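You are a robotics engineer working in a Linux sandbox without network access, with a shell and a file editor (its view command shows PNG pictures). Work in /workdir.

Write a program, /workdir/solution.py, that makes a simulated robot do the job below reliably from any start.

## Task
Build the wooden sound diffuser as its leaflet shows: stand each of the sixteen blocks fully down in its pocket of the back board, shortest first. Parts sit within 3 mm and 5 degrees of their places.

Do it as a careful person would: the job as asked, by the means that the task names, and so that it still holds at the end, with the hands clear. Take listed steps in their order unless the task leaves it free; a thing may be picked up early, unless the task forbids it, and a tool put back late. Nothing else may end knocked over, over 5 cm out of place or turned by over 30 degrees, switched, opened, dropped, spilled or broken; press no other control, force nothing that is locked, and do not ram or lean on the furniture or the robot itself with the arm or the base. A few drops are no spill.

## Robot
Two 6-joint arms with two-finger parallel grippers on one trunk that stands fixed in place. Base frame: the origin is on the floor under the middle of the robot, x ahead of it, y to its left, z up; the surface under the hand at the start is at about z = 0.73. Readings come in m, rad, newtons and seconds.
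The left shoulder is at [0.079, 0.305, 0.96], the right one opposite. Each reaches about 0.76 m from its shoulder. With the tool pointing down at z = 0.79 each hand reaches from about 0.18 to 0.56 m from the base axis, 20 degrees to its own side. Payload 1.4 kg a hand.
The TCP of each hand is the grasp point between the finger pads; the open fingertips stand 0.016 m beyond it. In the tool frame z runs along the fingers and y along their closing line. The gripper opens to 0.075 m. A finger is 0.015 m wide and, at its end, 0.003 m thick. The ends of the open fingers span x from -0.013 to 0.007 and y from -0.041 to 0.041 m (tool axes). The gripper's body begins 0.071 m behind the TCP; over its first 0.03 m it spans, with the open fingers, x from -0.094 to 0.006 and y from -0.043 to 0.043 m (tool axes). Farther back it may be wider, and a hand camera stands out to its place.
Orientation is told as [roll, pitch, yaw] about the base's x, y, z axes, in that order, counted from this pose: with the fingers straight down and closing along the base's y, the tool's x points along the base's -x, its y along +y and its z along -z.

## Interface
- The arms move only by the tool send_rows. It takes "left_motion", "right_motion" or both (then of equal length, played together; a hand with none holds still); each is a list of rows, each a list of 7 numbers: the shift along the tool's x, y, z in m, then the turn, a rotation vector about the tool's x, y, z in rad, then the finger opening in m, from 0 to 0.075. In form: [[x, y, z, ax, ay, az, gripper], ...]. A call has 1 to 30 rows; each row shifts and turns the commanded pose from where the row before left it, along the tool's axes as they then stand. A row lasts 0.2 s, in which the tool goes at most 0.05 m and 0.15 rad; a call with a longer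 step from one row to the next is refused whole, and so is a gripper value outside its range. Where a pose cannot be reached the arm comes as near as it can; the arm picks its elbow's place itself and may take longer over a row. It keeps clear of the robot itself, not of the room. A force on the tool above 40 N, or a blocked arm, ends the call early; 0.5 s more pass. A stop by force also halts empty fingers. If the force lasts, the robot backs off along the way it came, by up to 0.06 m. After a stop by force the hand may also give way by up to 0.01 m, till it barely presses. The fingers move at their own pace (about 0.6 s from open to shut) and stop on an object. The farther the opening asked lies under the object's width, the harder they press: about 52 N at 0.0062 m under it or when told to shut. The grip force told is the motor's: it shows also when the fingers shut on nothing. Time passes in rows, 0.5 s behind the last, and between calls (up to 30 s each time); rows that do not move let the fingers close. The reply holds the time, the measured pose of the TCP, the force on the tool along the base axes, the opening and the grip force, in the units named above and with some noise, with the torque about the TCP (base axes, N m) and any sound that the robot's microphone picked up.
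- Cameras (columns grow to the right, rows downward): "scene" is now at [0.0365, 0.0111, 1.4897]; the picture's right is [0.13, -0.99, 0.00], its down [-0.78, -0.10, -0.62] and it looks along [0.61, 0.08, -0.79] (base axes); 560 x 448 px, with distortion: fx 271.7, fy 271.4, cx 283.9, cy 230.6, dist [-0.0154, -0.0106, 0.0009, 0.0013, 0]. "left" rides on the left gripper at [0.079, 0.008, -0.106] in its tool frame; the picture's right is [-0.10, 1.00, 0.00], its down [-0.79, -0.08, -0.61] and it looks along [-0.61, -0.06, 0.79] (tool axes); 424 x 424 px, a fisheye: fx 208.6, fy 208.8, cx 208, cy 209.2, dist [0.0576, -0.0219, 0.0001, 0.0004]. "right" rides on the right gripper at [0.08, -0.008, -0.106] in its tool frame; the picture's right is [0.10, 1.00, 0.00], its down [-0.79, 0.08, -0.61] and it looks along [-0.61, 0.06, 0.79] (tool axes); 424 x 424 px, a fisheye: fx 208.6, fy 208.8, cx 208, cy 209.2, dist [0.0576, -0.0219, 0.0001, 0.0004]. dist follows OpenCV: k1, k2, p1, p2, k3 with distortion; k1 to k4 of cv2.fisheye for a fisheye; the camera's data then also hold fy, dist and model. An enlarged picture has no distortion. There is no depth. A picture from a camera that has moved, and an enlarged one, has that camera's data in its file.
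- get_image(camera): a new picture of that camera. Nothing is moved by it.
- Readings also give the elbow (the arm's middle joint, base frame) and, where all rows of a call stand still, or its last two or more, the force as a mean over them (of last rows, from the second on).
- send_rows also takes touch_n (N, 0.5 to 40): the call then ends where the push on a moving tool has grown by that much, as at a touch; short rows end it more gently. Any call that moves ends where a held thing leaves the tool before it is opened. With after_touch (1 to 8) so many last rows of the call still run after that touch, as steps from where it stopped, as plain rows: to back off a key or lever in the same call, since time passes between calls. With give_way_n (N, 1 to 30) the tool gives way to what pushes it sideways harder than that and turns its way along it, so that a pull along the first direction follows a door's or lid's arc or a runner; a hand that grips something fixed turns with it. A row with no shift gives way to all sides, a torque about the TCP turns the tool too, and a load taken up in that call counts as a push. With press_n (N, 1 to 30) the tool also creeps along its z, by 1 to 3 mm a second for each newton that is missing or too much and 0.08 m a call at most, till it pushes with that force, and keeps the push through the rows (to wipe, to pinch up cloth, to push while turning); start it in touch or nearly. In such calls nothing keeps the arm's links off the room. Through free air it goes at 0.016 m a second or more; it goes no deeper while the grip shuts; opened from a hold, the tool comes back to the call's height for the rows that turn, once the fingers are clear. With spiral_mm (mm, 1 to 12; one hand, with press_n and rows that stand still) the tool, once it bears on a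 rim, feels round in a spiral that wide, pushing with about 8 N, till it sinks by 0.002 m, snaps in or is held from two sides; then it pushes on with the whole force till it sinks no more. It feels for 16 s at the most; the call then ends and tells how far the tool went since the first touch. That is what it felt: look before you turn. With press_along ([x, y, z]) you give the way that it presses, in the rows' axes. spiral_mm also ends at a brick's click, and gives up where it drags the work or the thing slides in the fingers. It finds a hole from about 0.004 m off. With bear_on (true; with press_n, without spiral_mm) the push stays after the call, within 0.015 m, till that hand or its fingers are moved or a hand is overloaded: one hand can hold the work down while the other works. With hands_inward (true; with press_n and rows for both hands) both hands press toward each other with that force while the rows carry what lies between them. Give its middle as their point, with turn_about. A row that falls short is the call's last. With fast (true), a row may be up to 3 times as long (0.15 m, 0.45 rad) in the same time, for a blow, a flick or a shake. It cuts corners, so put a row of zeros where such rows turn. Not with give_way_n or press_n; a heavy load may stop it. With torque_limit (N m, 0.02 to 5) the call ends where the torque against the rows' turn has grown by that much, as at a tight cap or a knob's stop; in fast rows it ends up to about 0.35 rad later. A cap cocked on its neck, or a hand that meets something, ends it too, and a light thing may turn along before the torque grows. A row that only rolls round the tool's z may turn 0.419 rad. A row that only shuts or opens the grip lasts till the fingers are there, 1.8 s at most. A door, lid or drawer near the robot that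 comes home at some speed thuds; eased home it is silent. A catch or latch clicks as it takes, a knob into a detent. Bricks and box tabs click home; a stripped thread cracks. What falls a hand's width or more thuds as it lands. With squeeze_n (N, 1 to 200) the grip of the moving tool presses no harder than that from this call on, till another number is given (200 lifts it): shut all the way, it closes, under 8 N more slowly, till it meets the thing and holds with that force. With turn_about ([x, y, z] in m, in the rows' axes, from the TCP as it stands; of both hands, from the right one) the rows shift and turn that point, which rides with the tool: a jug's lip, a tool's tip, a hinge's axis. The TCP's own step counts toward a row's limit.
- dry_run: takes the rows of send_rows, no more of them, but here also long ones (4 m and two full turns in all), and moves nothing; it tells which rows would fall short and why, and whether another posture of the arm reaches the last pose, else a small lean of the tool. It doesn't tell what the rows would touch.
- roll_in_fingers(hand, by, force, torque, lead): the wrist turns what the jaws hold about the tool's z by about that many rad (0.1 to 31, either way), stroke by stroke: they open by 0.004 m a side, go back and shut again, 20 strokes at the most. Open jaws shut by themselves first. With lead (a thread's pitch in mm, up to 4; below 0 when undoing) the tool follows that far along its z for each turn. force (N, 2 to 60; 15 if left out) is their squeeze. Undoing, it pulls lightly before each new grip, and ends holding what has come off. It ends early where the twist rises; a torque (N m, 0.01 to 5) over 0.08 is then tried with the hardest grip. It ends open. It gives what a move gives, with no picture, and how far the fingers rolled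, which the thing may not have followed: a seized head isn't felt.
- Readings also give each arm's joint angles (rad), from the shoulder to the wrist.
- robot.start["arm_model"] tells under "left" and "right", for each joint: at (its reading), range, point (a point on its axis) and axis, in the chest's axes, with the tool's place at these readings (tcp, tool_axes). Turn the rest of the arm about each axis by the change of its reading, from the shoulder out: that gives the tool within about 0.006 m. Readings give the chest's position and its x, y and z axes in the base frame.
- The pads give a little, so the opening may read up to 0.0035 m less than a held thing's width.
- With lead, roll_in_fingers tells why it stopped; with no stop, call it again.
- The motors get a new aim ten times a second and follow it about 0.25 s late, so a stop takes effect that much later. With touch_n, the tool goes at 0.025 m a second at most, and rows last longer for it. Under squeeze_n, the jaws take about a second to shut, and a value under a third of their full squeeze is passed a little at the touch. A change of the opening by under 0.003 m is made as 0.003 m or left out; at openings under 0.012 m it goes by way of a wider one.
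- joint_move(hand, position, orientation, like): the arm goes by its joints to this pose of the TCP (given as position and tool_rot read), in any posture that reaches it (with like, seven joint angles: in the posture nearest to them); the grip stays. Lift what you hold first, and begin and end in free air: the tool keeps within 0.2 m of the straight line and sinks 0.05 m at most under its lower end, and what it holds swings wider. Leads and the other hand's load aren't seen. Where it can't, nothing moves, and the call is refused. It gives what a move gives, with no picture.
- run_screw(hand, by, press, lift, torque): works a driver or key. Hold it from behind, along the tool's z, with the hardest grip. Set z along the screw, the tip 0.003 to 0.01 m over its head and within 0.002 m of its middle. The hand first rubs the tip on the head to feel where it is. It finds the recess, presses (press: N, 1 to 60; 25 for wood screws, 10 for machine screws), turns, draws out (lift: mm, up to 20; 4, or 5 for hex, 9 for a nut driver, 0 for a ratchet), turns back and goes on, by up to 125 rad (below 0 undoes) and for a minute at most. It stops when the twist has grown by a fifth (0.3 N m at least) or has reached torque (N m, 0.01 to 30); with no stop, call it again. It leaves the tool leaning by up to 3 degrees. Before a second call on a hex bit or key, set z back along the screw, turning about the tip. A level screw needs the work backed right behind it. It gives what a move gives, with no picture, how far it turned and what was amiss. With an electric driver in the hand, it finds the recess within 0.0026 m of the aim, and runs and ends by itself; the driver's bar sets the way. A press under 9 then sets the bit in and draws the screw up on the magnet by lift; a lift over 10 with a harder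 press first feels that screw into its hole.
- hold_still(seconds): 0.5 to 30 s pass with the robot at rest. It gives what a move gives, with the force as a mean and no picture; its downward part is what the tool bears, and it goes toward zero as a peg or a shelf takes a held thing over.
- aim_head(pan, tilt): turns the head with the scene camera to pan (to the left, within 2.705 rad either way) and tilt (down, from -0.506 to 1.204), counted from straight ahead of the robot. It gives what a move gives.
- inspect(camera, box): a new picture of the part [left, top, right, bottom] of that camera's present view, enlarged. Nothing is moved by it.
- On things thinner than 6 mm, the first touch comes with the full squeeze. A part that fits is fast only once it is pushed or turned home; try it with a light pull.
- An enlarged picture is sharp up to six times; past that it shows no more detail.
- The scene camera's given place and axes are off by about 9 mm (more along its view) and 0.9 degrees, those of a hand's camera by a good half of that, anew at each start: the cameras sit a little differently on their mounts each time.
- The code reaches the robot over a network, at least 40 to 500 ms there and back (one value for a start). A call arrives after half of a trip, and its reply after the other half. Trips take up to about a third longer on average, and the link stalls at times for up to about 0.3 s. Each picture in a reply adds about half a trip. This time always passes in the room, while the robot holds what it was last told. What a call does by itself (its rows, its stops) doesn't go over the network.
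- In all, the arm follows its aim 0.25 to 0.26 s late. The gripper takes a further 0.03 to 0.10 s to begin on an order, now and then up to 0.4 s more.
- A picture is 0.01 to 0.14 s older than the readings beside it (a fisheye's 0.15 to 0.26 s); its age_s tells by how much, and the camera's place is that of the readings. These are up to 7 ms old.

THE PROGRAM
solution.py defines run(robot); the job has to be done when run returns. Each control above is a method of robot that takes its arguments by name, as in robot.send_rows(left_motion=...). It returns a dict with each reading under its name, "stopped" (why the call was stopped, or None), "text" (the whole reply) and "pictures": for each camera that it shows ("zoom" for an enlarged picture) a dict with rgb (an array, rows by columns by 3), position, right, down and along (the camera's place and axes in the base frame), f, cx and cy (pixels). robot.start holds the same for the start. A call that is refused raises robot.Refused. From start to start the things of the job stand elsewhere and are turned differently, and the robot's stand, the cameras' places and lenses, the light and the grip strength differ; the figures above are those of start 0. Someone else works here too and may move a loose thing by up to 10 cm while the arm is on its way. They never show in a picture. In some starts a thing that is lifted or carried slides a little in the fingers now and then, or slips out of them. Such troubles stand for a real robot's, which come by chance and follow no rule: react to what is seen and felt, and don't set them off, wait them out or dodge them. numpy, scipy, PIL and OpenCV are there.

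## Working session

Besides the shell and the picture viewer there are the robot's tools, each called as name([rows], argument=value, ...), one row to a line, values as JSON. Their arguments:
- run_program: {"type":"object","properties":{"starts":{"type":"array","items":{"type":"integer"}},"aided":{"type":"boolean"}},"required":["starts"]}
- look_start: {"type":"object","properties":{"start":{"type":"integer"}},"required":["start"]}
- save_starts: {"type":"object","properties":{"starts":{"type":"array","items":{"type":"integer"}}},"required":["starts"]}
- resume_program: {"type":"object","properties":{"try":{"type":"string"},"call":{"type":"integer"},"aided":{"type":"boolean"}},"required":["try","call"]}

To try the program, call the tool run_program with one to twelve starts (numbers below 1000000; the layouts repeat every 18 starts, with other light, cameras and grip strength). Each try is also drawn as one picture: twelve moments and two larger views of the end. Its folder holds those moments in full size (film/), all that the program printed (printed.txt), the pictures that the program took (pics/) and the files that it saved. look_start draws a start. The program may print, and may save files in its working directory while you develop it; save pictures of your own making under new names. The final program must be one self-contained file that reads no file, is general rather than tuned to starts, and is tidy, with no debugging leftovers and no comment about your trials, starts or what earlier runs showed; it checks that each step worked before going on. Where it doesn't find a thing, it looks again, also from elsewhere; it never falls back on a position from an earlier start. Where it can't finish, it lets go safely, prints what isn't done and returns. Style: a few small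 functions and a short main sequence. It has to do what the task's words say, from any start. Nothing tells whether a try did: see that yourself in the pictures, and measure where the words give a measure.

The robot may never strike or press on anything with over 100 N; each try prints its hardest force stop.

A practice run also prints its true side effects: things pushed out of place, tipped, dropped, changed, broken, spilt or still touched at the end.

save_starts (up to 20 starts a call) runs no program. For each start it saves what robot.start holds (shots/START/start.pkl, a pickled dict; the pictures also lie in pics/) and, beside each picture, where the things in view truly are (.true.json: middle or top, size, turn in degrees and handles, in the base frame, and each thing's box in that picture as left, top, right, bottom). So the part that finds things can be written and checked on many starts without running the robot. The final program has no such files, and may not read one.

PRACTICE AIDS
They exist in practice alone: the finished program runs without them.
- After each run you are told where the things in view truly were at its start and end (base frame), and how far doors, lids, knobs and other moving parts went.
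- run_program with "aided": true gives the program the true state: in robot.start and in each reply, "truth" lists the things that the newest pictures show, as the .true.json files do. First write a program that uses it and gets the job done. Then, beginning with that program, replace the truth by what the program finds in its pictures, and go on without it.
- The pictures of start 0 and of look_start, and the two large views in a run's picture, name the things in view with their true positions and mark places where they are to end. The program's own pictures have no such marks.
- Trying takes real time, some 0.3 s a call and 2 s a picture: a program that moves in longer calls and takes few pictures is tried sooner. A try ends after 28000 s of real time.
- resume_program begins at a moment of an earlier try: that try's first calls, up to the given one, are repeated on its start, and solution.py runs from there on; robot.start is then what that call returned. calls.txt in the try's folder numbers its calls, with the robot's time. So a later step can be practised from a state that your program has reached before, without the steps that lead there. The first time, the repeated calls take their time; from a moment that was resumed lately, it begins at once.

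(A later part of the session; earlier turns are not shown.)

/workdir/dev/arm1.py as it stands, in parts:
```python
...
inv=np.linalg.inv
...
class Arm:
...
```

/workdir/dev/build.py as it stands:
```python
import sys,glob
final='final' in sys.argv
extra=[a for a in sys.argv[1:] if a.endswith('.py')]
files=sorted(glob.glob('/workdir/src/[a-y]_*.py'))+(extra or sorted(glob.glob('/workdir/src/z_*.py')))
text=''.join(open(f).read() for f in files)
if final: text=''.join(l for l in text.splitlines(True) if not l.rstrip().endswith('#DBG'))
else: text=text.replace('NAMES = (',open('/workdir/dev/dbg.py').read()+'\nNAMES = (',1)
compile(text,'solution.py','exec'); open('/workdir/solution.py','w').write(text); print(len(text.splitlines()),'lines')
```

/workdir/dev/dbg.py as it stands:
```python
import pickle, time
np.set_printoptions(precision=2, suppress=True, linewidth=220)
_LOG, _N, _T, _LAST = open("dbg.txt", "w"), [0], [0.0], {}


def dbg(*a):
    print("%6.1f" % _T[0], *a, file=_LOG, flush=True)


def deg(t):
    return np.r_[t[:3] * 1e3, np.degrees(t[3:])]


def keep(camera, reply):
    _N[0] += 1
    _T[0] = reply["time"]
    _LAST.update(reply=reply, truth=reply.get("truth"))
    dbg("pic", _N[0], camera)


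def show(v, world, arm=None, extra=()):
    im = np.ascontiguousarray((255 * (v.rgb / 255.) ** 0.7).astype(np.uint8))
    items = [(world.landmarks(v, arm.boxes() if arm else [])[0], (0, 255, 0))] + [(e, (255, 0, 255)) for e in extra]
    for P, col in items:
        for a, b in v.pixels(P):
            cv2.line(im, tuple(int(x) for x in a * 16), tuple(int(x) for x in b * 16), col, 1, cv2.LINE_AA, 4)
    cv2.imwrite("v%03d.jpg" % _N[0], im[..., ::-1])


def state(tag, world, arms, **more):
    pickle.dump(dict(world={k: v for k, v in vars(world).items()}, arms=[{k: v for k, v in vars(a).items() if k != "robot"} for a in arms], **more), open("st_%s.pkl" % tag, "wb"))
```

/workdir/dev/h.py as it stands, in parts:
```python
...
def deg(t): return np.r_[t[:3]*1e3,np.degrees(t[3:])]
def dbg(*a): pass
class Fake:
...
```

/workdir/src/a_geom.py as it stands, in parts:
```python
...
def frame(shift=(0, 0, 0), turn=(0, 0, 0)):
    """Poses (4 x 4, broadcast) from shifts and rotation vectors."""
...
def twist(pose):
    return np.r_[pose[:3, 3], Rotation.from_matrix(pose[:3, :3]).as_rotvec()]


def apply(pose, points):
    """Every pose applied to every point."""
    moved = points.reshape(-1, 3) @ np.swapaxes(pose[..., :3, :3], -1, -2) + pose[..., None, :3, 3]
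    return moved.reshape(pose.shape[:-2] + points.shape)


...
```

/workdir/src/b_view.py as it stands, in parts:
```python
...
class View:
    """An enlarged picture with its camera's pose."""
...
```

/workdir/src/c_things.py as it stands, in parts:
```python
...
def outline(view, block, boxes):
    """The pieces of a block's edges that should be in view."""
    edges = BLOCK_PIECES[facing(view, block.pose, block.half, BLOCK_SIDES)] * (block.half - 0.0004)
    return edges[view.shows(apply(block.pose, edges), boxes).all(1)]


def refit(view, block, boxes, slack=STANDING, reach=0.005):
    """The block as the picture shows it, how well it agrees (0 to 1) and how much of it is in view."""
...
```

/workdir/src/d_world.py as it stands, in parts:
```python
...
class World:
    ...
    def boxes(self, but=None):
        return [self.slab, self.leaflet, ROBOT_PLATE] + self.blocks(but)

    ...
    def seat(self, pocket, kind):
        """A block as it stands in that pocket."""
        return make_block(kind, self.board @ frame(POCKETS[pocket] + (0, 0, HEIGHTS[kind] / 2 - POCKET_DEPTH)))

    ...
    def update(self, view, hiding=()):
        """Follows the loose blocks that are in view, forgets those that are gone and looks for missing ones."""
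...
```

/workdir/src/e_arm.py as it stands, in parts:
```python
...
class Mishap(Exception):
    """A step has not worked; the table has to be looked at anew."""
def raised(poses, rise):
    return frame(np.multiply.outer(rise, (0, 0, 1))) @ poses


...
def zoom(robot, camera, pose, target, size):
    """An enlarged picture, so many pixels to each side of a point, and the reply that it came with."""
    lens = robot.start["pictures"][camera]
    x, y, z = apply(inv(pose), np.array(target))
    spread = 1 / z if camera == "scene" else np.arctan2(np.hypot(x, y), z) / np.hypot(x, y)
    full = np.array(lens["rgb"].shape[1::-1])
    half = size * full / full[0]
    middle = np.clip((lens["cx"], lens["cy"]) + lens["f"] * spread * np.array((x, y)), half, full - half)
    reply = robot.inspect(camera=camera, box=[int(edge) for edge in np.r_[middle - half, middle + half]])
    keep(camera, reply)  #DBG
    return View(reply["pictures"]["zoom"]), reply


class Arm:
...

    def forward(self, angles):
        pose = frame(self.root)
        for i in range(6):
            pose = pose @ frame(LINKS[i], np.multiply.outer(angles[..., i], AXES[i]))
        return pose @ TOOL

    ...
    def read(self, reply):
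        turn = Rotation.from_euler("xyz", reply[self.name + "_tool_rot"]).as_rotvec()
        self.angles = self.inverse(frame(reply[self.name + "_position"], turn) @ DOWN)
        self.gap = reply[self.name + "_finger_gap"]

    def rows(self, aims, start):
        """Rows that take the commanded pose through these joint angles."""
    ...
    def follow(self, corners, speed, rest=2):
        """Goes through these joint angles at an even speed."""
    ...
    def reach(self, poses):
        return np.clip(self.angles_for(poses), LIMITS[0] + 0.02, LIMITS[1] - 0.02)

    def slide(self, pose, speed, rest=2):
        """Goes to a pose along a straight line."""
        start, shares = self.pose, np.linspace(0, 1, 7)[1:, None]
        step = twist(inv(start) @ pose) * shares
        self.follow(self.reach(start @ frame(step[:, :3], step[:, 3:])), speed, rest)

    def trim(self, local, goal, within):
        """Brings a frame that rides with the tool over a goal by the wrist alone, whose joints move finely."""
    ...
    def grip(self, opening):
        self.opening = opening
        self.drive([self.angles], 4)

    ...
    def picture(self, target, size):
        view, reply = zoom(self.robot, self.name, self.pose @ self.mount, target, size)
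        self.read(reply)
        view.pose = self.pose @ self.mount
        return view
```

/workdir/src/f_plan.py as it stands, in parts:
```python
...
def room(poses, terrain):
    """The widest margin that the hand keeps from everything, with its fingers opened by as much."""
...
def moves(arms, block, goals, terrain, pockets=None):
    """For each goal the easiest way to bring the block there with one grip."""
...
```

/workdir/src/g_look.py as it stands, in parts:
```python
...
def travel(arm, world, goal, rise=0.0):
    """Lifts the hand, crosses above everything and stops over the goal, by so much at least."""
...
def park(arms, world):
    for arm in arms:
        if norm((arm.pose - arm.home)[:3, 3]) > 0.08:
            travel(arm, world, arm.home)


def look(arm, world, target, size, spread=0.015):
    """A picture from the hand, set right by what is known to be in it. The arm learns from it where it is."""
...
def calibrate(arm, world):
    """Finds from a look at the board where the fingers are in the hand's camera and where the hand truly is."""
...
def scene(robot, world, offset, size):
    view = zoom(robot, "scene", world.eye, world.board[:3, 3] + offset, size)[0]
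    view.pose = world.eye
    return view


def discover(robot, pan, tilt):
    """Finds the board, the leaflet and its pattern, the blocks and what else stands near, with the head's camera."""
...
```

```bash
cd /workdir && cat > src/h_act.py <<'EOF'


# ---------------------------------------------------------------- taking and placing

def follow_block(arm, world, block, size):
    """Looks at a loose block from above and gives it as it stands now."""
    view = look(arm, world, block.pose[:3, 3], size)
    world.update(view, arm.boxes())
    for other in world.loose:
        if other.kind == block.kind and norm((other.pose - block.pose)[:3, 3]) < 0.008:
            dbg("block moved", deg(twist(inv(block.pose) @ other.pose)))  #DBG
            return other
    raise Mishap("the block is no longer where it was")


def measure_held(arm, world, view):
    """Finds in the hand's picture how the block sits between the fingers."""
    pose = arm.pose @ arm.held.pose
    slack = np.r_[abs(arm.held.pose[:3, :3].T) @ (0.004, 0.001, 0.004), abs(arm.held.pose[:3, :3].T) @ (0.005, 0.05, 0.008)]
    block, score, shown = refit(view, arm.held._replace(pose=pose), world.boxes() + arm.boxes(False), slack)
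    dbg("held score %.2f shown %.2f" % (score, shown), deg(twist(inv(pose) @ block.pose)), "in tool", deg(twist(inv(arm.pose) @ block.pose))[:3])  #DBG
    show(view, world, arm, [apply(block.pose, outline(view, block, world.boxes() + arm.boxes(False)))])  #DBG
    arm.held = block._replace(pose=inv(arm.pose) @ block.pose)
    return score


def pick(arm, world, block, grasp):
    """Takes a block by its top."""
    travel(arm, world, block.pose @ grasp)
    block = follow_block(arm, world, block, 120)
    terrain = world.terrain(block)
    margin = room((block.pose @ grasp)[None], terrain)[0]
    dbg("margin", margin)  #DBG
    if not margin:
        raise Mishap("there is no room for the fingers")
    arm.opening = WIDTH + 2 * margin + 0.002
    arm.slide(raised(block.pose @ grasp, 0.035), 0.05)
    block = follow_block(arm, world, block, 90)
    goal = block.pose @ grasp
    arm.trim(np.eye(4), goal, 0.001)
    arm.slide(goal, 0.03)
    dbg("at grasp", deg(twist(inv(goal) @ arm.pose)))  #DBG
    if norm((arm.pose - goal)[:3, 3]) > 0.009:
        raise Mishap("the fingers do not get down beside the block")
    arm.grip(0.0)
    dbg("gripped", arm.gap, deg(twist(inv(goal) @ arm.pose)))  #DBG
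    if abs(arm.gap - WIDTH) > 0.003:
        raise Mishap("the fingers do not hold the block")
    world.loose = [other for other in world.loose if other is not block]
    offset = twist(inv(arm.pose) @ goal) * (1, 0, 1, 0, 1, 0)
    arm.held = block._replace(pose=frame(offset[:3], offset[3:]) @ inv(grasp))


def insert(arm, world, goal, pocket):
    """Stands the held block in a pocket."""
    foot = frame(goal[:3, :3].T @ (0, 0, -HEIGHTS[arm.held.kind] / 2))
    mouth = raised(goal @ foot, POCKET_DEPTH)
    travel(arm, world, raised(goal @ inv(arm.held.pose), POCKET_DEPTH))
    for rise in (0.012, 0.004):
        target = ((arm.pose @ arm.held.pose)[:3, 3] + mouth[:3, 3]) / 2
        measure_held(arm, world, look(arm, world, target, 100))
        arm.slide(raised(mouth @ inv(arm.held.pose @ foot), rise), 0.03)
    measure_held(arm, world, look(arm, world, target, 90, 0.004))
    local = arm.held.pose @ foot
    arm.trim(local, mouth, 0.0002)
    dbg("before", deg(twist(inv(mouth) @ arm.pose @ local)))  #DBG
    measure_held(arm, world, look(arm, world, target, 90, 0.004))
    local = arm.held.pose @ foot
    dbg("before", deg(twist(inv(mouth) @ arm.pose @ local)), [t for t in _LAST["truth"] or [] if norm(np.array(t["centre"][:2]) - mouth[:2, 3]) < 0.035])  #DBG
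    for _ in range(4):
        arm.slide(raised(arm.pose, -0.005), 0.01)
        dbg("down", deg(twist(inv(mouth) @ arm.pose @ local)))  #DBG
    measure_held(arm, world, look(arm, world, target, 90, 0.004))
    local = arm.held.pose @ foot
    dbg("after", deg(twist(inv(mouth) @ arm.pose @ local)), [t for t in _LAST["truth"] or [] if norm(np.array(t["centre"][:2]) - mouth[:2, 3]) < 0.035])  #DBG
    kind, arm.held = arm.held.kind, None
    arm.grip(WIDTH + 0.012)
    world.seated[pocket] = world.seat(pocket, kind)
    arm.slide(raised(arm.pose, 0.04), 0.04, 0)
EOF
cat > dev/z_ex1.py <<'EOF'


def run(robot):
    arms = [Arm(robot, name) for name in ("left", "right")]
    for arm in arms:
        arm.follow(arm.reach(arm.home)[None], 0.15)
    world = discover(robot, 0.0, 1.0)
    dbg("found", len(world.loose), world.pattern)
    for arm in arms:
        calibrate(arm, world)
    for n in range(2):
        k = 0
        bl = [b for b in world.loose if b.kind == k]; pk = [p for p in range(16) if world.pattern[p] == k and p not in world.seated]
        m = min((m for b in bl for m in moves(arms, b, [world.seat(p, k).pose for p in pk], world.terrain(b), pk)), key=lambda m: m.cost)
        dbg("MOVE", m.arm.name, m.pocket, m.cost, m.block.pose[:3, 3])
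        pick(m.arm, world, m.block, m.grasp)
        insert(m.arm, world, m.goal, m.pocket)
        park(arms, world)
        world.update(scene(robot, world, *WIDE_LOOK))
EOF
python dev/build.py dev/z_ex1.py
```

```text
950 lines
```

run_program(starts=[0], aided=true)

```text
start 0: the program crashed; ended at 7 s after 5 calls; force stops 0; side effects: none; picture: runs/010_start0/film.png
truly, at the start (base frame, m): pale diffuser block middle [0.551, -0.213, 0.745], turned 97.0 degrees; pale diffuser block middle [0.586, -0.146, 0.745], turned -133.0 degrees; pale diffuser block middle [0.306, 0.13, 0.745], turned -100.0 degrees; pale diffuser block middle [0.592, -0.324, 0.745], turned 144.0 degrees; orange diffuser block middle [0.592, 0.196, 0.755], turned 45.0 degrees; orange diffuser block middle [0.454, -0.336, 0.755], turned 69.0 degrees; orange diffuser block middle [0.293, -0.2, 0.755], turned 63.0 degrees; orange diffuser block middle [0.327, 0.224, 0.755], turned -82.0 degrees; teal diffuser block middle [0.488, 0.133, 0.765], turned -56.0 degrees; teal diffuser block middle [0.46, -0.266, 0.765], turned -25.0 degrees; teal diffuser block middle [0.319, -0.296, 0.765], turned 146.0 degrees; teal diffuser block middle [0.494, 0.214, 0.765], turned 100.0 degrees; dark diffuser block middle [0.376, -0.213, 0.775], turned -95.0 degrees; dark diffuser block middle [0.562, 0.122, 0.775], turned -144.0 degrees; dark diffuser block middle [0.378, 0.118, 0.775], turned 22.0 degrees; dark diffuser block middle [0.574, 0.005, 0.775], turned -111.0 degrees
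truly, at the end (base frame, m): pale diffuser block middle [0.551, -0.213, 0.745], turned 97.0 degrees; pale diffuser block middle [0.586, -0.146, 0.745], turned -133.0 degrees; pale diffuser block middle [0.306, 0.13, 0.745], turned -100.0 degrees; pale diffuser block middle [0.592, -0.324, 0.745], turned 144.0 degrees; orange diffuser block middle [0.592, 0.196, 0.755], turned 45.0 degrees; orange diffuser block middle [0.454, -0.336, 0.755], turned 69.0 degrees; orange diffuser block middle [0.293, -0.2, 0.755], turned 63.0 degrees; orange diffuser block middle [0.327, 0.224, 0.755], turned -82.0 degrees; teal diffuser block middle [0.488, 0.133, 0.765], turned -56.0 degrees; teal diffuser block middle [0.46, -0.266, 0.765], turned -25.0 degrees; teal diffuser block middle [0.319, -0.296, 0.765], turned 146.0 degrees; teal diffuser block middle [0.494, 0.214, 0.765], turned 100.0 degrees; dark diffuser block middle [0.376, -0.213, 0.775], turned -95.0 degrees; dark diffuser block middle [0.562, 0.122, 0.775], turned -144.0 degrees; dark diffuser block middle [0.378, 0.118, 0.775], turned 22.0 degrees; dark diffuser block middle [0.574, 0.005, 0.775], turned -111.0 degrees
Traceback (most recent call last):
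  File "solution.py", line 938, in run
    world = discover(robot, 0.0, 1.0)
  File "solution.py", line 825, in discover
    view = zoom(robot, "scene", whole.pose, (0.43, -0.03, RIM), 130)[0]
           ~~~~^^^^^^^^^^^^^^^^^^^^^^^^^^^^^^^^^^^^^^^^^^^^^^^^^^^^^
  File "solution.py", line 521, in zoom
    keep(camera, reply)  #DBG
    ~~~~^^^^^^^^^^^^^^^
  File "solution.py", line 26, in keep
    _T[0] = reply["time"]
            ~~~~~^^^^^^^^
KeyError: 'time'
```

```bash
cd /workdir && python - <<'EOF'
p='src/e_arm.py'; s=open(p).read()
s=s.replace('''    return View(reply["pictures"]["zoom"]), reply''','''    return View(reply["pictures"]["zoom"])''')
s=s.replace('''to each side of a point, and the reply that it came with."""''','''to each side of a point."""''')
s=s.replace('''        view, reply = zoom(self.robot, self.name, self.pose @ self.mount, target, size)
        self.read(reply)
''','''        view = zoom(self.robot, self.name, self.pose @ self.mount, target, size)
        dbg("creep", deg(twist(inv(self.forward(self.angles)) @ view.pose @ inv(self.mount0))))  #DBG
''')
s=s.replace('''.pose

    def forward''','''.pose
        self.mount0 = self.mount  #DBG

    def forward''')
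s=s.replace('''        self.gap = reply[self.name + "_finger_gap"]
''','''        self.gap = reply[self.name + "_finger_gap"]
        _T[0] = reply["time"]  #DBG
''')
open(p,'w').write(s)
p='src/g_look.py'; s=open(p).read()
s=s.replace('size)[0]','size)').replace('130)[0]','130)').replace('55)[0]','55)')
open(p,'w').write(s)
p='dev/dbg.py'; s=open(p).read()
s=s.replace('''    _T[0] = reply["time"]\n''','')
open(p,'w').write(s)
EOF
sed -i 's/^def dbg(\*a): pass/def dbg(*a): pass\n_T=[0]/' dev/h.py; python dev/build.py dev/z_ex1.py
```

```text
951 lines
```

run_program(starts=[0], aided=true)

```text
start 0: the program ran to its end; ended at 133 s after 75 calls; force stops 0; side effects: none; picture: runs/011_start0/film.png
truly, at the start (base frame, m): pale diffuser block middle [0.551, -0.213, 0.745], turned 97.0 degrees; pale diffuser block middle [0.586, -0.146, 0.745], turned -133.0 degrees; pale diffuser block middle [0.306, 0.13, 0.745], turned -100.0 degrees; pale diffuser block middle [0.592, -0.324, 0.745], turned 144.0 degrees; orange diffuser block middle [0.592, 0.196, 0.755], turned 45.0 degrees; orange diffuser block middle [0.454, -0.336, 0.755], turned 69.0 degrees; orange diffuser block middle [0.293, -0.2, 0.755], turned 63.0 degrees; orange diffuser block middle [0.327, 0.224, 0.755], turned -82.0 degrees; teal diffuser block middle [0.488, 0.133, 0.765], turned -56.0 degrees; teal diffuser block middle [0.46, -0.266, 0.765], turned -25.0 degrees; teal diffuser block middle [0.319, -0.296, 0.765], turned 146.0 degrees; teal diffuser block middle [0.494, 0.214, 0.765], turned 100.0 degrees; dark diffuser block middle [0.376, -0.213, 0.775], turned -95.0 degrees; dark diffuser block middle [0.562, 0.122, 0.775], turned -144.0 degrees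; dark diffuser block middle [0.378, 0.118, 0.775], turned 22.0 degrees; dark diffuser block middle [0.574, 0.005, 0.775], turned -111.0 degrees
truly, at the end (base frame, m): pale diffuser block middle [0.486, -0.114, 0.766], turned 90.0 degrees; pale diffuser block middle [0.586, -0.146, 0.745], turned -133.0 degrees; pale diffuser block middle [0.356, -0.074, 0.773], turned -179.0 degrees; pale diffuser block middle [0.592, -0.324, 0.745], turned 144.0 degrees; orange diffuser block middle [0.592, 0.196, 0.755], turned 45.0 degrees; orange diffuser block middle [0.454, -0.336, 0.755], turned 69.0 degrees; orange diffuser block middle [0.293, -0.2, 0.755], turned 63.0 degrees; orange diffuser block middle [0.327, 0.224, 0.755], turned -82.0 degrees; teal diffuser block middle [0.488, 0.133, 0.765], turned -56.0 degrees; teal diffuser block middle [0.46, -0.266, 0.765], turned -25.0 degrees; teal diffuser block middle [0.319, -0.296, 0.765], turned 146.0 degrees; teal diffuser block middle [0.494, 0.214, 0.765], turned 100.0 degrees; dark diffuser block middle [0.376, -0.213, 0.775], turned -95.0 degrees; dark diffuser block middle [0.562, 0.122, 0.775], turned -144.0 degrees; dark diffuser block middle [0.378, 0.118, 0.775], turned 22.0 degrees; dark diffuser block middle [0.574, 0.005, 0.775], turned -111.0 degrees
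```

```bash
cd /workdir/runs/011_start0 && cut -c1-230 dbg.txt; ls
```

```text
   2.1 drive left 5 err mm [-2.4  0.3 -1.2] mrad [ 5.16 -0.88  7.    0.92  0.66 -3.22] sense [ 1. -1. -1.  1. -1.  1.] lag [  2.84 -16.12 -21.     9.08  -9.66  13.22]
   4.7 drive right 7 err mm [-1.8  0.3 -1.3] mrad [-3.44 -1.42  7.83 -1.61 -1.42 -2.97] sense [-1.  1. -1.  1.  1.  1.] lag [ -4.56  18.42 -21.83  11.61  10.42  12.97]
   4.7 pic 1 scene
   4.7 pic 2 scene
   4.7 board [412.79 -53.76 778.86   0.01  -0.16  -0.24] [425.76 -55.59 755.     0.     0.    -0.24]
   4.7 pic 3 scene
   4.7 pic 4 scene
   4.7 pic 5 scene
   4.7 pic 6 scene
   4.7 found 16 [np.int64(3), np.int64(1), np.int64(2), np.int64(0), np.int64(0), np.int64(2), np.int64(3), np.int64(1), np.int64(2), np.int64(0), np.int64(1), np.int64(3), np.int64(1), np.int64(3), np.int64(0), np.int64(2)]
   4.7 travel left lifts 0.0 0.0
  20.7 drive left 15 err mm [-4.   -4.1   3.16] mrad [-13.32 -15.13  15.19  -6.43   0.85   0.65] sense [-1.  1. -1.  1.  1.  1.] lag [  5.32  32.13 -31.59  16.06   8.15  10.64]
  20.7 pic 7 left
  20.7 creep [ 0.32 -0.13 -0.09 -0.04  0.08  0.04]
  20.7 calibrate left 1.0 [-1.09 -0.13 -1.18  0.03  0.01 -0.02] [-5.89 10.25  3.72  0.47  0.53  1.38]
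  20.7 pic 8 left
  20.7 creep [ 0.23 -0.04 -0.11 -0.05  0.07  0.03]
  20.7 look left score 0.98 fix [ 0.07  0.05 -0.34 -0.07  0.11 -0.01]
  20.7 travel left lifts 0.0 0.0
  26.3 drive left 16 err mm [1.51 1.44 0.21] mrad [ 0.1   5.13 -6.94 -1.47  2.4   2.66] sense [ 1. -1.  1. -1. -1. -1.] lag [  5.83 -21.78  20.94  -8.53 -11.66 -12.66]
  26.3 travel right lifts 0.0 0.0
  30.7 drive right 16 err mm [-3.56  3.69  1.2 ] mrad [10.19 -7.16  7.22 -2.03  1.93 -1.34] sense [ 1.  1. -1. -1.  1. -1.] lag [ -2.19  24.73 -23.62  -7.97   7.64  -8.66]
  30.7 pic 9 right
  30.7 creep [0.1  0.37 0.05 0.03 0.05 0.05]
  30.7 calibrate right 0.875 [-4.97 -4.22  3.13  0.05  0.   -0.04] [ 9.84 13.03 -0.75 -0.27 -2.26  2.13]
  30.7 pic 10 right
  30.7 creep [0.02 0.44 0.05 0.04 0.04 0.05]
  30.7 look right score 0.89 fix [-0.42 -0.28 -0.72 -0.24 -0.09 -0.02]
  30.7 travel right lifts 0.0 0.0
  36.2 drive right 16 err mm [-1.56  0.12 -0.72] mrad [-2.11  6.07 -2.39  7.91 -2.28  1.74] sense [-1. -1.  1.  1. -1.  1.] lag [ -4.52 -23.07  16.39   2.73  -6.72   9.44]
  36.2 MOVE left 14 0.887399110535642 [0.31 0.12 0.74]
  36.2 travel left lifts 0.0 0.075
  39.9 drive left 11 err mm [-2.48  1.19 -2.26] mrad [-0.35  7.63  0.21  6.68 -3.27 -4.54] sense [-1.  1.  1. -1.  1.  1.] lag [ -5.25  11.77  16.19 -16.09  11.93  15.57]
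  39.9 pic 11 left
  39.9 creep [-0.26 -0.04  0.19 -0.11 -0.17 -0.02]
  39.9 look left score 0.90 fix [ 2.9   1.76 -4.42 -0.55  0.14  0.06]
  39.9 block moved [ 0.28  0.72 -0.    0.    0.   -0.73]
  39.9 margin 0.016
  42.9 drive left 6 err mm [-1.72  0.92 -0.46] mrad [ 1.92  1.11  0.21  6.58 -5.44 -3.07] sense [ 1.  1.  1. -1. -1. -1.] lag [  3.97  15.89  16.11 -18.39  -4.78  -8.  ]
  42.9 pic 12 left
  42.9 creep [ 0.01 -0.07 -0.23 -0.1  -0.12 -0.01]
  42.9 look left score 0.92 fix [-0.26 -1.19 -0.47 -0.22  0.4   0.4 ]
  42.9 block moved [-0.21 -0.08 -0.   -0.    0.   -0.65]
  42.9 trim miss [ 1.81  0.08 -3.25]
  44.9 drive left 1 err mm [-0.51 -0.59  0.01] mrad [-0.78 -0.56  0.76 -0.43 -2.84  1.68] sense [ 0.  0.  0. -1.  1. -1.] lag [  0.62  -0.51  -2.04 -13.78  12.81 -11.52]
  44.9 trim miss [ 0.51  0.59 -0.26]
  47.4 drive left 7 err mm [-2.65  0.93 -1.11] mrad [-0.35  0.33  6.03 -0.37 -4.51 -2.94] sense [ 1.  1.  1. -1. -1. -1.] lag [  5.48  16.22  10.21 -13.41  -3.54  -8.58]
  47.4 at grasp [2.96 0.51 0.36 0.1  0.42 0.23]
  49.1 drive left 1 err mm [ 0.1 -0.3  0.3] mrad [-1.68 -1.14  0.07 -0.12  2.17  1.47] sense [0. 0. 0. 0. 0. 0.] lag [ 1.58  0.   -2.55 -0.68  1.11 -0.22]
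  49.1 gripped 0.0393 [2.73 0.22 0.1  0.04 0.3  0.23]
  49.1 travel left lifts 0.105 0.045
  52.0 drive left 10 err mm [ 2.59 -1.09 -0.08] mrad [ 2.62  4.67 -4.53 -6.88 -2.46 -5.23] sense [ 0. -1. -1.  1.  0.  0.] lag [ -2.72 -23.37 -14.27  18.91   5.75   6.48]
  55.8 drive left 12 err mm [-0.24  0.06  1.87] mrad [-1.32 -0.46 -6.99  9.47  3.78  4.78] sense [-1.  1. -1.  1. -1. -1.] lag [ -4.14  16.88 -11.81   2.56 -10.03 -15.13]
  55.8 pic 13 left
  55.8 creep [ 0.19 -0.5  -0.    0.    0.07  0.08]
  55.8 look left score 0.94 fix [ 4.91  2.15  1.19  0.15 -0.6  -0.49]
  55.8 held score 0.87 shown 0.62 [ 0.35 -1.78 -1.26  1.74 -0.42 -0.37] in tool [-1.44  0.35 19.99]
  58.9 drive left 7 err mm [1.42 0.19 1.85] mrad [-0.04 -7.7   6.88 -7.36  7.04 -1.4 ] sense [ 0.  1.  1. -1. -1. -1.] lag [  0.21  24.3    6.96  -6.27 -14.8  -10.85]
  58.9 pic 14 left
  58.9 creep [ 0.7  -0.46  1.03  0.19 -0.01 -0.08]
  58.9 look left score 0.98 fix [-0.89  0.11  0.3  -0.03 -0.08  0.12]
  58.9 held score 0.87 shown 0.62 [-0.41  1.96  1.48  0.48 -0.16 -0.27] in tool [ 0.02 -0.07 18.02]
  61.1 drive left 3 err mm [1.22 0.02 1.89] mrad [ 1.63 -1.76 -4.74  4.4   1.82  3.72] sense [ 1.  1.  1. -1. -1.  1.] lag [  3.63  20.76  16.17 -15.64 -11.98   9.13]
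  61.1 pic 15 left
  61.1 creep [-0.04 -0.36 -0.22 -0.07 -0.06  0.06]
  61.1 look left score 0.96 fix [-1.06 -1.3   0.27 -0.02  0.1   0.34]
  61.1 held score 0.83 shown 0.62 [-0.03  0.46  1.27 -1.6  -0.01  0.16] in tool [ 0.09 -0.1  16.67]
  61.1 trim miss [-0.02  1.   -2.72]
  63.0 drive left 1 err mm [ 0.73 -0.18  0.7 ] mrad [-0.52 -2.74  2.42 -4.    4.19  0.33] sense [ 0.  0.  0.  1.  1. -1.] lag [  0.36   3.25  -3.95  13.63   8.62 -12.02]
  63.0 trim miss [-0.92  0.2  -0.64]
  64.4 drive left 1 err mm [-1.12  0.89 -0.18] mrad [-0.24  0.82 -1.28  6.87 -0.95  0.56] sense [ 0.  0.  0.  1. -1.  0.] lag [ 0.08 -0.31 -0.26  6.76 -9.93 -0.89]
  64.4 trim miss [ 1.27 -1.02 -0.18]
  65.8 drive left 1 err mm [-0.72  0.82 -0.19] mrad [-0.6  -0.66  1.73  2.52  1.4  -0.42] sense [ 0.  0.  0. -1.  1. -1.] lag [  0.44   1.16  -3.27 -15.51   7.22 -11.6 ]
  65.8 trim miss [ 0.76 -0.93  0.73]
  67.1 drive left 1 err mm [-0.56 -0.47  0.21] mrad [-1.22  0.75 -2.37  2.41 -0.34  2.96] sense [ 0.  0.  0. -1.  0.  1.] lag [  1.06  -0.25   0.83 -17.92  -1.02   8.4 ]
  67.1 before [-0.6  -0.46  7.8  -1.23 -0.37  0.09]
  67.1 pic 16 left
  67.1 creep [ 0.36 -0.   -0.19 -0.03 -0.01  0.05]
  67.1 look left score 0.96 fix [ 1.2   0.66  0.47  0.19 -0.01 -0.16]
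  67.1 held score 0.83 shown 0.62 [ 0.17  0.74  1.2  -1.11 -0.05  0.35] in tool [ 0.49  0.06 15.31]
  67.1 before [ 0.11  1.03  8.2  -2.35 -0.19  0.55] [{'name': 'pale diffuser block', 'centre': [0.353, -0.069, 0.778], 'size': [0.04, 0.04, 0.03], 'yaw': -179.0, 'tilt': 1, 'foot_top_z': [0.762, 0.794]}]
  69.7 drive left 4 err mm [ 0.66 -1.53  0.92] mrad [-1.12 -3.5   3.36 -8.68  0.11 -1.25] sense [ 0.  1.  1. -1. -0. -0.] lag [ 0.96 23.21  9.97 -9.25 -1.46 -0.35]
  69.7 down [ 0.95 -0.7   4.15 -2.73 -0.53  0.41]
  71.7 drive left 4 err mm [ 1.4  -1.85  3.42] mrad [-0.2  -7.19 -0.26 -4.    0.2   1.26] sense [ 0.  1.  1. -1.  0.  0.] lag [  0.05  28.29  12.25 -11.52  -1.56  -2.86]
  71.7 down [ 2.57 -2.8   2.62 -3.23 -0.94  0.46]
  73.7 drive left 4 err mm [ 0.1 -0.1  4.9] mrad [ 0.03 -8.1  -6.14 14.25 -0.01 -0.03] sense [-0.  1.  1. -1.  0.  0.] lag [ -0.19  31.61  18.23 -28.18  -1.35  -1.57]
  73.7 down [ 2.67 -2.9   2.51 -3.23 -0.94  0.46]
  75.6 drive left 4 err mm [-0.3  -0.31  4.91] mrad [-0.43 -9.8  -2.83 11.26 -1.55 -1.25] sense [ 0.  1.  1. -1.  0.  0.] lag [  0.28  35.7   17.32 -27.58   0.19  -0.35]
  75.6 down [ 2.37 -3.26  2.43 -3.35 -0.94  0.35]
  75.6 pic 17 left
  75.6 creep [-0.    0.09  0.18 -0.06  0.07 -0.01]
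  75.6 look left score 0.97 fix [-0.24  1.04 -0.73 -0.21 -0.02 -0.15]
  75.6 held score 0.80 shown 0.69 [ 0.21  0.57  0.89 -0.33 -0.49  0.5 ] in tool [ 0.82  0.26 14.31]
  75.6 after [ 3.82 -2.73  4.08 -3.7  -1.58  1.07] [{'name': 'pale diffuser block', 'centre': [0.356, -0.073, 0.773], 'size': [0.04, 0.04, 0.03], 'yaw': -179.0, 'tilt': 3, 'foot_top_z': [0.757, 0.789]}]
  77.9 drive left 1 err mm [ 1.18 -0.85 -2.42] mrad [ 0.44  7.83 -4.   -5.78  0.92 -0.07] sense [0. 0. 0. 0. 0. 0.] lag [-0.6  -3.03  3.61  0.23 -2.28 -1.53]
  79.9 drive left 6 err mm [ 0.69 -0.17 -6.02] mrad [ 0.9  16.57 -5.45 -4.82 -0.04 -0.08] sense [ 0. -1. -1.  1.  0.  0.] lag [ -1.06 -35.27 -10.95  12.45  -1.32  -1.52]
  79.9 travel left lifts 0.0 0.0
  84.7 drive left 18 err mm [-0.45 -0.07  0.24] mrad [ 1.4  -3.71  2.77 -1.39 -1.73 -2.76] sense [ 1. -1.  1.  1.  1.  1.] lag [  3.22 -14.99  12.85   9.02   8.95  11.16]
  84.7 pic 18 scene
  84.7 MOVE right 3 0.9341646520128141 [ 0.56 -0.22  0.74]
  84.7 travel right lifts 0.045 0.06
  87.3 drive right 6 err mm [ 1.78 -1.53 -0.43] mrad [ 0.47  2.27 -1.94 -7.3   1.31  2.57] sense [ 0.  1. -1.  0.  0.  0.] lag [ -0.56  17.7  -16.86   6.83  -0.95  -2.06]
  91.5 drive right 15 err mm [-1.32  2.01  0.39] mrad [ 4.41  0.97 -4.33  9.14  0.49  1.23] sense [ 1.  1. -1. -1. -1. -1.] lag [  1.19  19.   -14.47 -18.33  -8.58 -10.69]
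  91.5 pic 19 right
  91.5 creep [-0.03  0.39 -0.15 -0.11 -0.02 -0.01]
  91.5 look right score 0.79 fix [-3.06  3.43 -0.32 -0.55 -0.71 -0.15]
  91.5 block moved [-0.63 -0.41  0.   -0.    0.   -1.17]
  91.5 margin 0.012
  94.0 drive right 4 err mm [-1.04  0.24  0.67] mrad [ 0.81 -6.03  8.6  -3.83  0.44  1.24] sense [-1.  1.  1. -1. -1. -1.] lag [ -6.6   25.61   6.35  -7.75  -8.73 -11.2 ]
  94.0 pic 20 right
  94.0 creep [ 0.11  0.19  0.07 -0.04  0.11  0.04]
  94.0 look right score 0.78 fix [-1.17  1.3   0.63  0.01  0.1  -0.29]
  94.0 block moved [ 0.01 -0.04 -0.   -0.   -0.    0.22]
  94.0 trim miss [-0.08 -1.75 -2.96]
  95.9 drive right 1 err mm [-0.83 -0.04  0.51] mrad [ 1.    1.81 -6.61 11.41 -1.99  1.27] sense [ 0.  0.  0.  1. -1.  1.] lag [-2.14 -0.52  4.35 -3.17 -6.47  9.22]
  95.9 trim miss [ 0.84  0.04 -1.56]
  98.5 drive right 7 err mm [-0.54  0.63 -0.14] mrad [ 1.83  0.85 -1.49  3.29 -1.71 -2.07] sense [-1.  1.  1. -1.  1. -1.] lag [ -7.94  21.13  14.04 -13.35  10.51  -8.38]
  98.5 at grasp [ 0.47  0.69 -0.02  0.07  0.15  0.02]
 100.3 drive right 1 err mm [ 0.   -0.   -0.11] mrad [ 0.63 -0.59  1.84 -2.27 -1.53  1.29] sense [0. 0. 0. 0. 0. 0.] lag [-2.13  1.71 -3.8  -2.3   3.04 -1.49]
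 100.3 gripped 0.0391 [ 0.51  0.69  0.09  0.14  0.09 -0.09]
 100.3 travel right lifts 0.045 0.03
 102.2 drive right 5 err mm [ 0.74  0.23 -4.57] mrad [  0.23   8.32   4.49 -14.79  -0.13  -0.2 ] sense [ 0. -1. -1.  1.  0.  0.] lag [ -1.73 -27.72 -21.55  17.04   1.64  -0.  ]
 104.4 drive right 5 err mm [-3.93  0.41 -5.68] mrad [ 3.53 10.09  4.39  1.58  2.93  3.43] sense [ 1. -1.  1. -1. -1. -1.] lag [  0.31 -29.49   8.76 -12.95  -9.39 -13.05]
 104.4 pic 21 right
 104.4 creep [-0.37  0.21 -0.01 -0.15  0.01  0.03]
 104.4 look right score 0.92 fix [ 1.71 -3.79  2.9   0.53 -0.34  0.26]
 104.4 held score 0.83 shown 0.62 [ 5.3   0.06 -2.11 -0.06 -3.83 -0.14] in tool [-0.96  0.06 22.28]
 106.9 drive right 4 err mm [ 0.48  0.98 -0.94] mrad [  1.34  -0.51   5.66 -11.37   0.81   1.3 ] sense [-1.  1. -1.  1.  1. -1.] lag [ -8.18  22.14 -22.73  13.62   8.67 -12.3 ]
 106.9 pic 22 right
 106.9 creep [-0.13 -0.18 -0.1  -0.03  0.04 -0.02]
 106.9 look right score 0.96 fix [-0.55  1.05 -1.64  0.2  -0.37 -0.15]
 106.9 held score 0.78 shown 0.62 [-2.26  0.43  2.34  0.02 -0.46  0.23] in tool [ 0.56  0.49 19.41]
 109.2 drive right 3 err mm [-0.19  0.56 -0.77] mrad [ 1.83  1.45  0.74 -2.41 -1.32  0.86] sense [-1.  1. -1.  1.  1. -1.] lag [ -9.21  20.39 -20.07   7.05  10.48 -12.38]
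 109.2 pic 23 right
 109.2 creep [-0.17  0.13 -0.2  -0.1   0.02 -0.01]
 109.2 look right score 0.96 fix [-0.54  0.18  0.19 -0.01 -0.17 -0.01]
 109.2 held score 0.87 shown 0.62 [ 2.55 -0.2  -3.34  0.09  1.44  0.4 ] in tool [-1.    0.29 23.31]
 109.2 trim miss [-2.69 -0.52 -9.44]
 111.1 drive right 1 err mm [0.55 0.44 0.53] mrad [ 0.65 -0.73 -0.72 -1.43 -0.06  2.89] sense [ 0.  0.  0.  1.  1. -1.] lag [ -3.49   0.46  -3.39   7.04   9.75 -14.75]
 111.1 trim miss [-0.65 -0.48 -3.4 ]
 112.4 drive right 1 err mm [0.58 0.49 0.05] mrad [ 1.03  0.24 -0.43 -2.39 -2.04 -1.75] sense [ 0.  0.  0.  1. -1. -1.] lag [ -3.88  -0.51  -3.69   9.43  -5.6  -13.  ]
 112.4 trim miss [-0.7  -0.47  1.17]
 113.8 drive right 1 err mm [-0.5  -0.59  0.17] mrad [-1.07 -0.87  0.69  2.38  1.23  1.09] sense [ 0.  0.  0.  1. -1.  1.] lag [-1.77  0.6  -4.81  7.05 -6.82  8.14]
 113.8 trim miss [ 0.59  0.59 -0.25]
 115.2 drive right 1 err mm [-0.51 -0.1   0.05] mrad [ 0.14 -0.14 -0.15  2.51  0.   -1.41] sense [ 0.  0.  0. -1.  1. -1.] lag [ -2.98  -0.13  -3.96 -14.52   9.75 -11.59]
 115.2 before [-0.59 -0.13  0.33 -0.11  1.85 -0.07]
 115.2 pic 24 right
 115.2 creep [ 0.    0.12 -0.01 -0.16  0.04  0.01]
 115.2 look right score 0.98 fix [ 0.11 -0.23  0.57  0.02  0.13  0.01]
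 115.2 held score 0.78 shown 0.62 [-0.13 -0.08  0.08 -0.1   0.04 -0.25] in tool [-0.9   0.21 23.19]
 115.2 before [-0.77 -0.49 -0.17 -0.24  2.03 -0.33] [{'name': 'pale diffuser block', 'centre': [0.483, -0.115, 0.775], 'size': [0.04, 0.04, 0.03], 'yaw': 90.0, 'tilt': 5, 'foot_top_z': [0.759, 0.792]}]
 117.6 drive right 4 err mm [0.78 0.84 0.72] mrad [ 1.04 -2.05  1.11 -4.48 -0.07  0.56] sense [ 0.  1.  1. -1. -0. -0.] lag [ -3.88  23.31  10.28 -10.04   1.54  -2.28]
 117.6 down [ 0.2   0.44 -4.42 -0.12  1.74 -0.24]
 119.6 drive right 4 err mm [ 0.08 -0.4   4.5 ] mrad [-0.88 -8.77 -3.64 12.3   0.22  0.86] sense [ 0.  1.  1. -1. -0.  0.] lag [ -1.96  30.85  14.59 -25.03   1.24  -2.58]
 119.6 down [ 0.28  0.04 -4.92 -0.12  1.74 -0.23]
 121.5 drive right 4 err mm [ 0.2 -0.1  4.9] mrad [-0.37 -8.64 -5.66 14.37 -0.16 -0.61] sense [-0.  1.  1. -1.  0.  0.] lag [ -2.47  33.12  18.06 -29.5    1.62  -1.11]
 121.5 down [ 0.48 -0.07 -5.02 -0.12  1.74 -0.29]
 123.5 drive right 4 err mm [0.2 0.  4.9] mrad [-0.18 -8.52 -5.86 14.36  0.05  0.18] sense [ 0.  1.  1. -1.  0.  0.] lag [ -2.66  35.4   20.53 -31.89   1.42  -1.9 ]
 123.5 down [ 0.68 -0.07 -5.12 -0.12  1.74 -0.29]
 123.5 pic 25 right
 123.5 creep [-0.05  0.38  0.14 -0.12 -0.02  0.01]
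 123.5 look right score 0.96 fix [-0.64  0.2  -0.84 -0.16 -0.11  0.02]
 123.5 held score 0.73 shown 0.44 [ 0.19 -0.06 -0.12 -0.07 -0.03 -0.07] in tool [-1.05  0.15 23.37]
 123.5 after [ 1.35  0.16 -4.26 -0.03  1.6  -0.34] [{'name': 'pale diffuser block', 'centre': [0.485, -0.115, 0.771], 'size': [0.04, 0.04, 0.03], 'yaw': 90.0, 'tilt': 5, 'foot_top_z': [0.755, 0.788]}]
 125.8 drive right 1 err mm [-1.26 -0.87 -6.35] mrad [ -0.68  10.89   7.46 -13.25   0.73   2.02] sense [0. 0. 0. 0. 0. 0.] lag [-2.17 -7.15 -8.77  6.81  0.74 -3.74]
 128.0 drive right 7 err mm [ 1.07 -0.06 -2.41] mrad [-1.4   6.97 -2.2  -5.09  0.78 -0.54] sense [ 0. -1. -1.  1. -0. -0.] lag [ -1.44 -28.77 -17.43  12.13   0.69  -1.19]
 128.0 travel right lifts 0.0 0.0
 132.2 drive right 15 err mm [-0.69  0.16  1.16] mrad [-0.69 -6.23  2.09 -0.58 -2.27 -4.32] sense [-1. -1.  1.  1.  1.  1.] lag [ -7.42 -15.57  14.93   7.63  12.02  12.46]
 132.2 pic 26 scene
calls.txt
dbg.txt
film
film.png
pics
printed.txt
solution.py
v008.jpg
v010.jpg
v011.jpg
v012.jpg
v013.jpg
v014.jpg
v015.jpg
v016.jpg
v017.jpg
v019.jpg
v020.jpg
v021.jpg
v022.jpg
v023.jpg
v024.jpg
v025.jpg
```

```bash
cd /workdir && cat > dev/m.py <<'EOF'
import sys,cv2,numpy as np
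d=sys.argv[1]; cols=int(sys.argv[2]); sc=float(sys.argv[3])
ims=[]
for n in sys.argv[4:]:
    im=cv2.imread(f'/workdir/runs/{d}/'+(f'v{int(n):03d}.jpg' if n.isdigit() else n)); im=cv2.resize(im,(int(424*sc),int(424*sc)),interpolation=cv2.INTER_CUBIC if sc>1 else cv2.INTER_AREA); cv2.putText(im,n,(5,18),0,.6,(255,255,0),2); ims.append(im)
ims+=[ims[0]*0]*(-len(ims)%cols)
cv2.imwrite('/workdir/dev/z.png',np.vstack([np.hstack(ims[i:i+cols]) for i in range(0,len(ims),cols)]))
EOF
python dev/m.py 011_start0 3 1.3 12 13 16 20 23 25
```

```text
(no output)
```

View /workdir/dev/z.png

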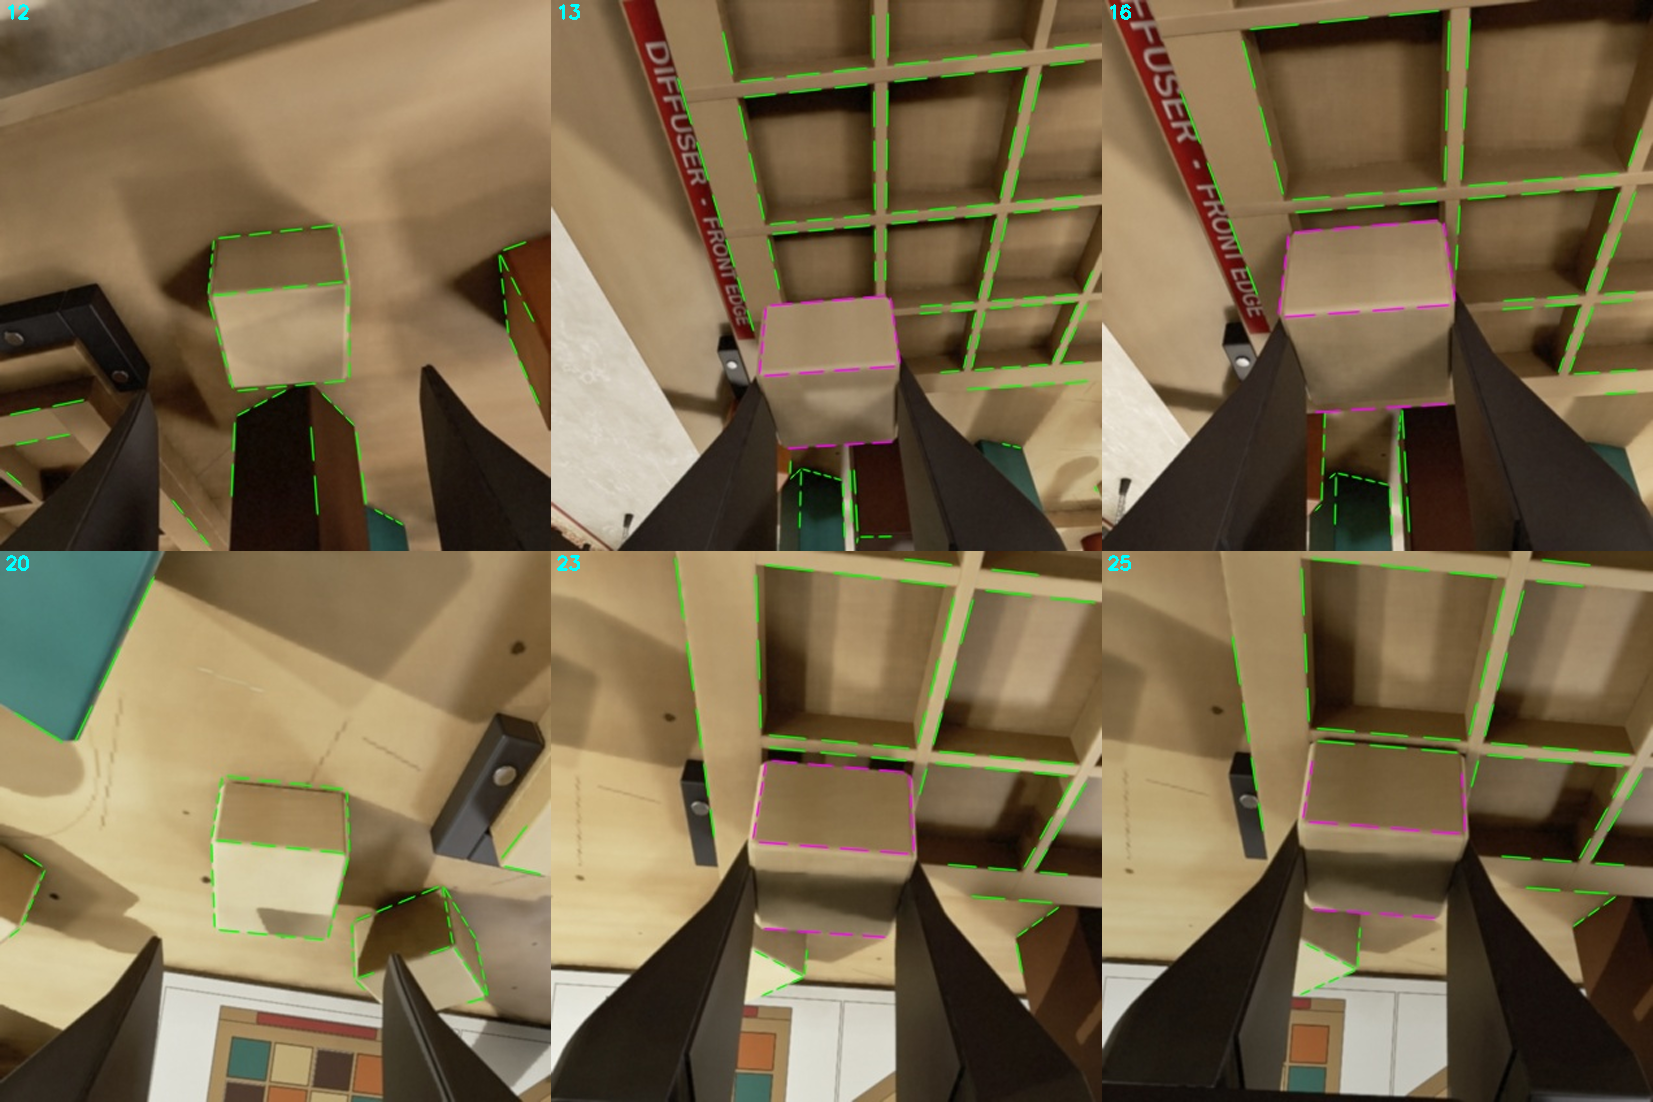

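```bash
cd /workdir && ls runs/011_start0/pics | tr '\n' ' '; python - <<'EOF'
import cv2,glob,numpy as np
f=sorted(glob.glob('/workdir/runs/011_start0/pics/*zoom.png'))
ims=[cv2.resize(cv2.imread(f[i-1])[130:330,110:310],None,fx=4,fy=4,interpolation=cv2.INTER_CUBIC) for i in (16,23)]
cv2.imwrite('/workdir/dev/z.png',np.hstack(ims))
EOF
```

```text
000_left.json 000_left.png 000_right.json 000_right.png 000_scene.json 000_scene.png 005_scene.json 005_scene.png 006_zoom.json 006_zoom.png 007_zoom.json 007_zoom.png 008_zoom.json 008_zoom.png 009_zoom.json 009_zoom.png 010_zoom.json 010_zoom.png 012_zoom.json 012_zoom.png 015_zoom.json 015_zoom.png 016_zoom.json 016_zoom.png 020_zoom.json 020_zoom.png 021_zoom.json 021_zoom.png 026_zoom.json 026_zoom.png 028_zoom.json 028_zoom.png 036_zoom.json 036_zoom.png 038_zoom.json 038_zoom.png 041_zoom.json 041_zoom.png 047_zoom.json 047_zoom.png 053_zoom.json 053_zoom.png 058_zoom.json 058_zoom.png 063_zoom.json 063_zoom.png 065_zoom.json 065_zoom.png 073_zoom.json 073_zoom.png 075_zoom.json 075_zoom.png 077_zoom.json 077_zoom.png 083_zoom.json 083_zoom.png 089_zoom.json 089_zoom.png 094_zoom.json 094_zoom.png 
```

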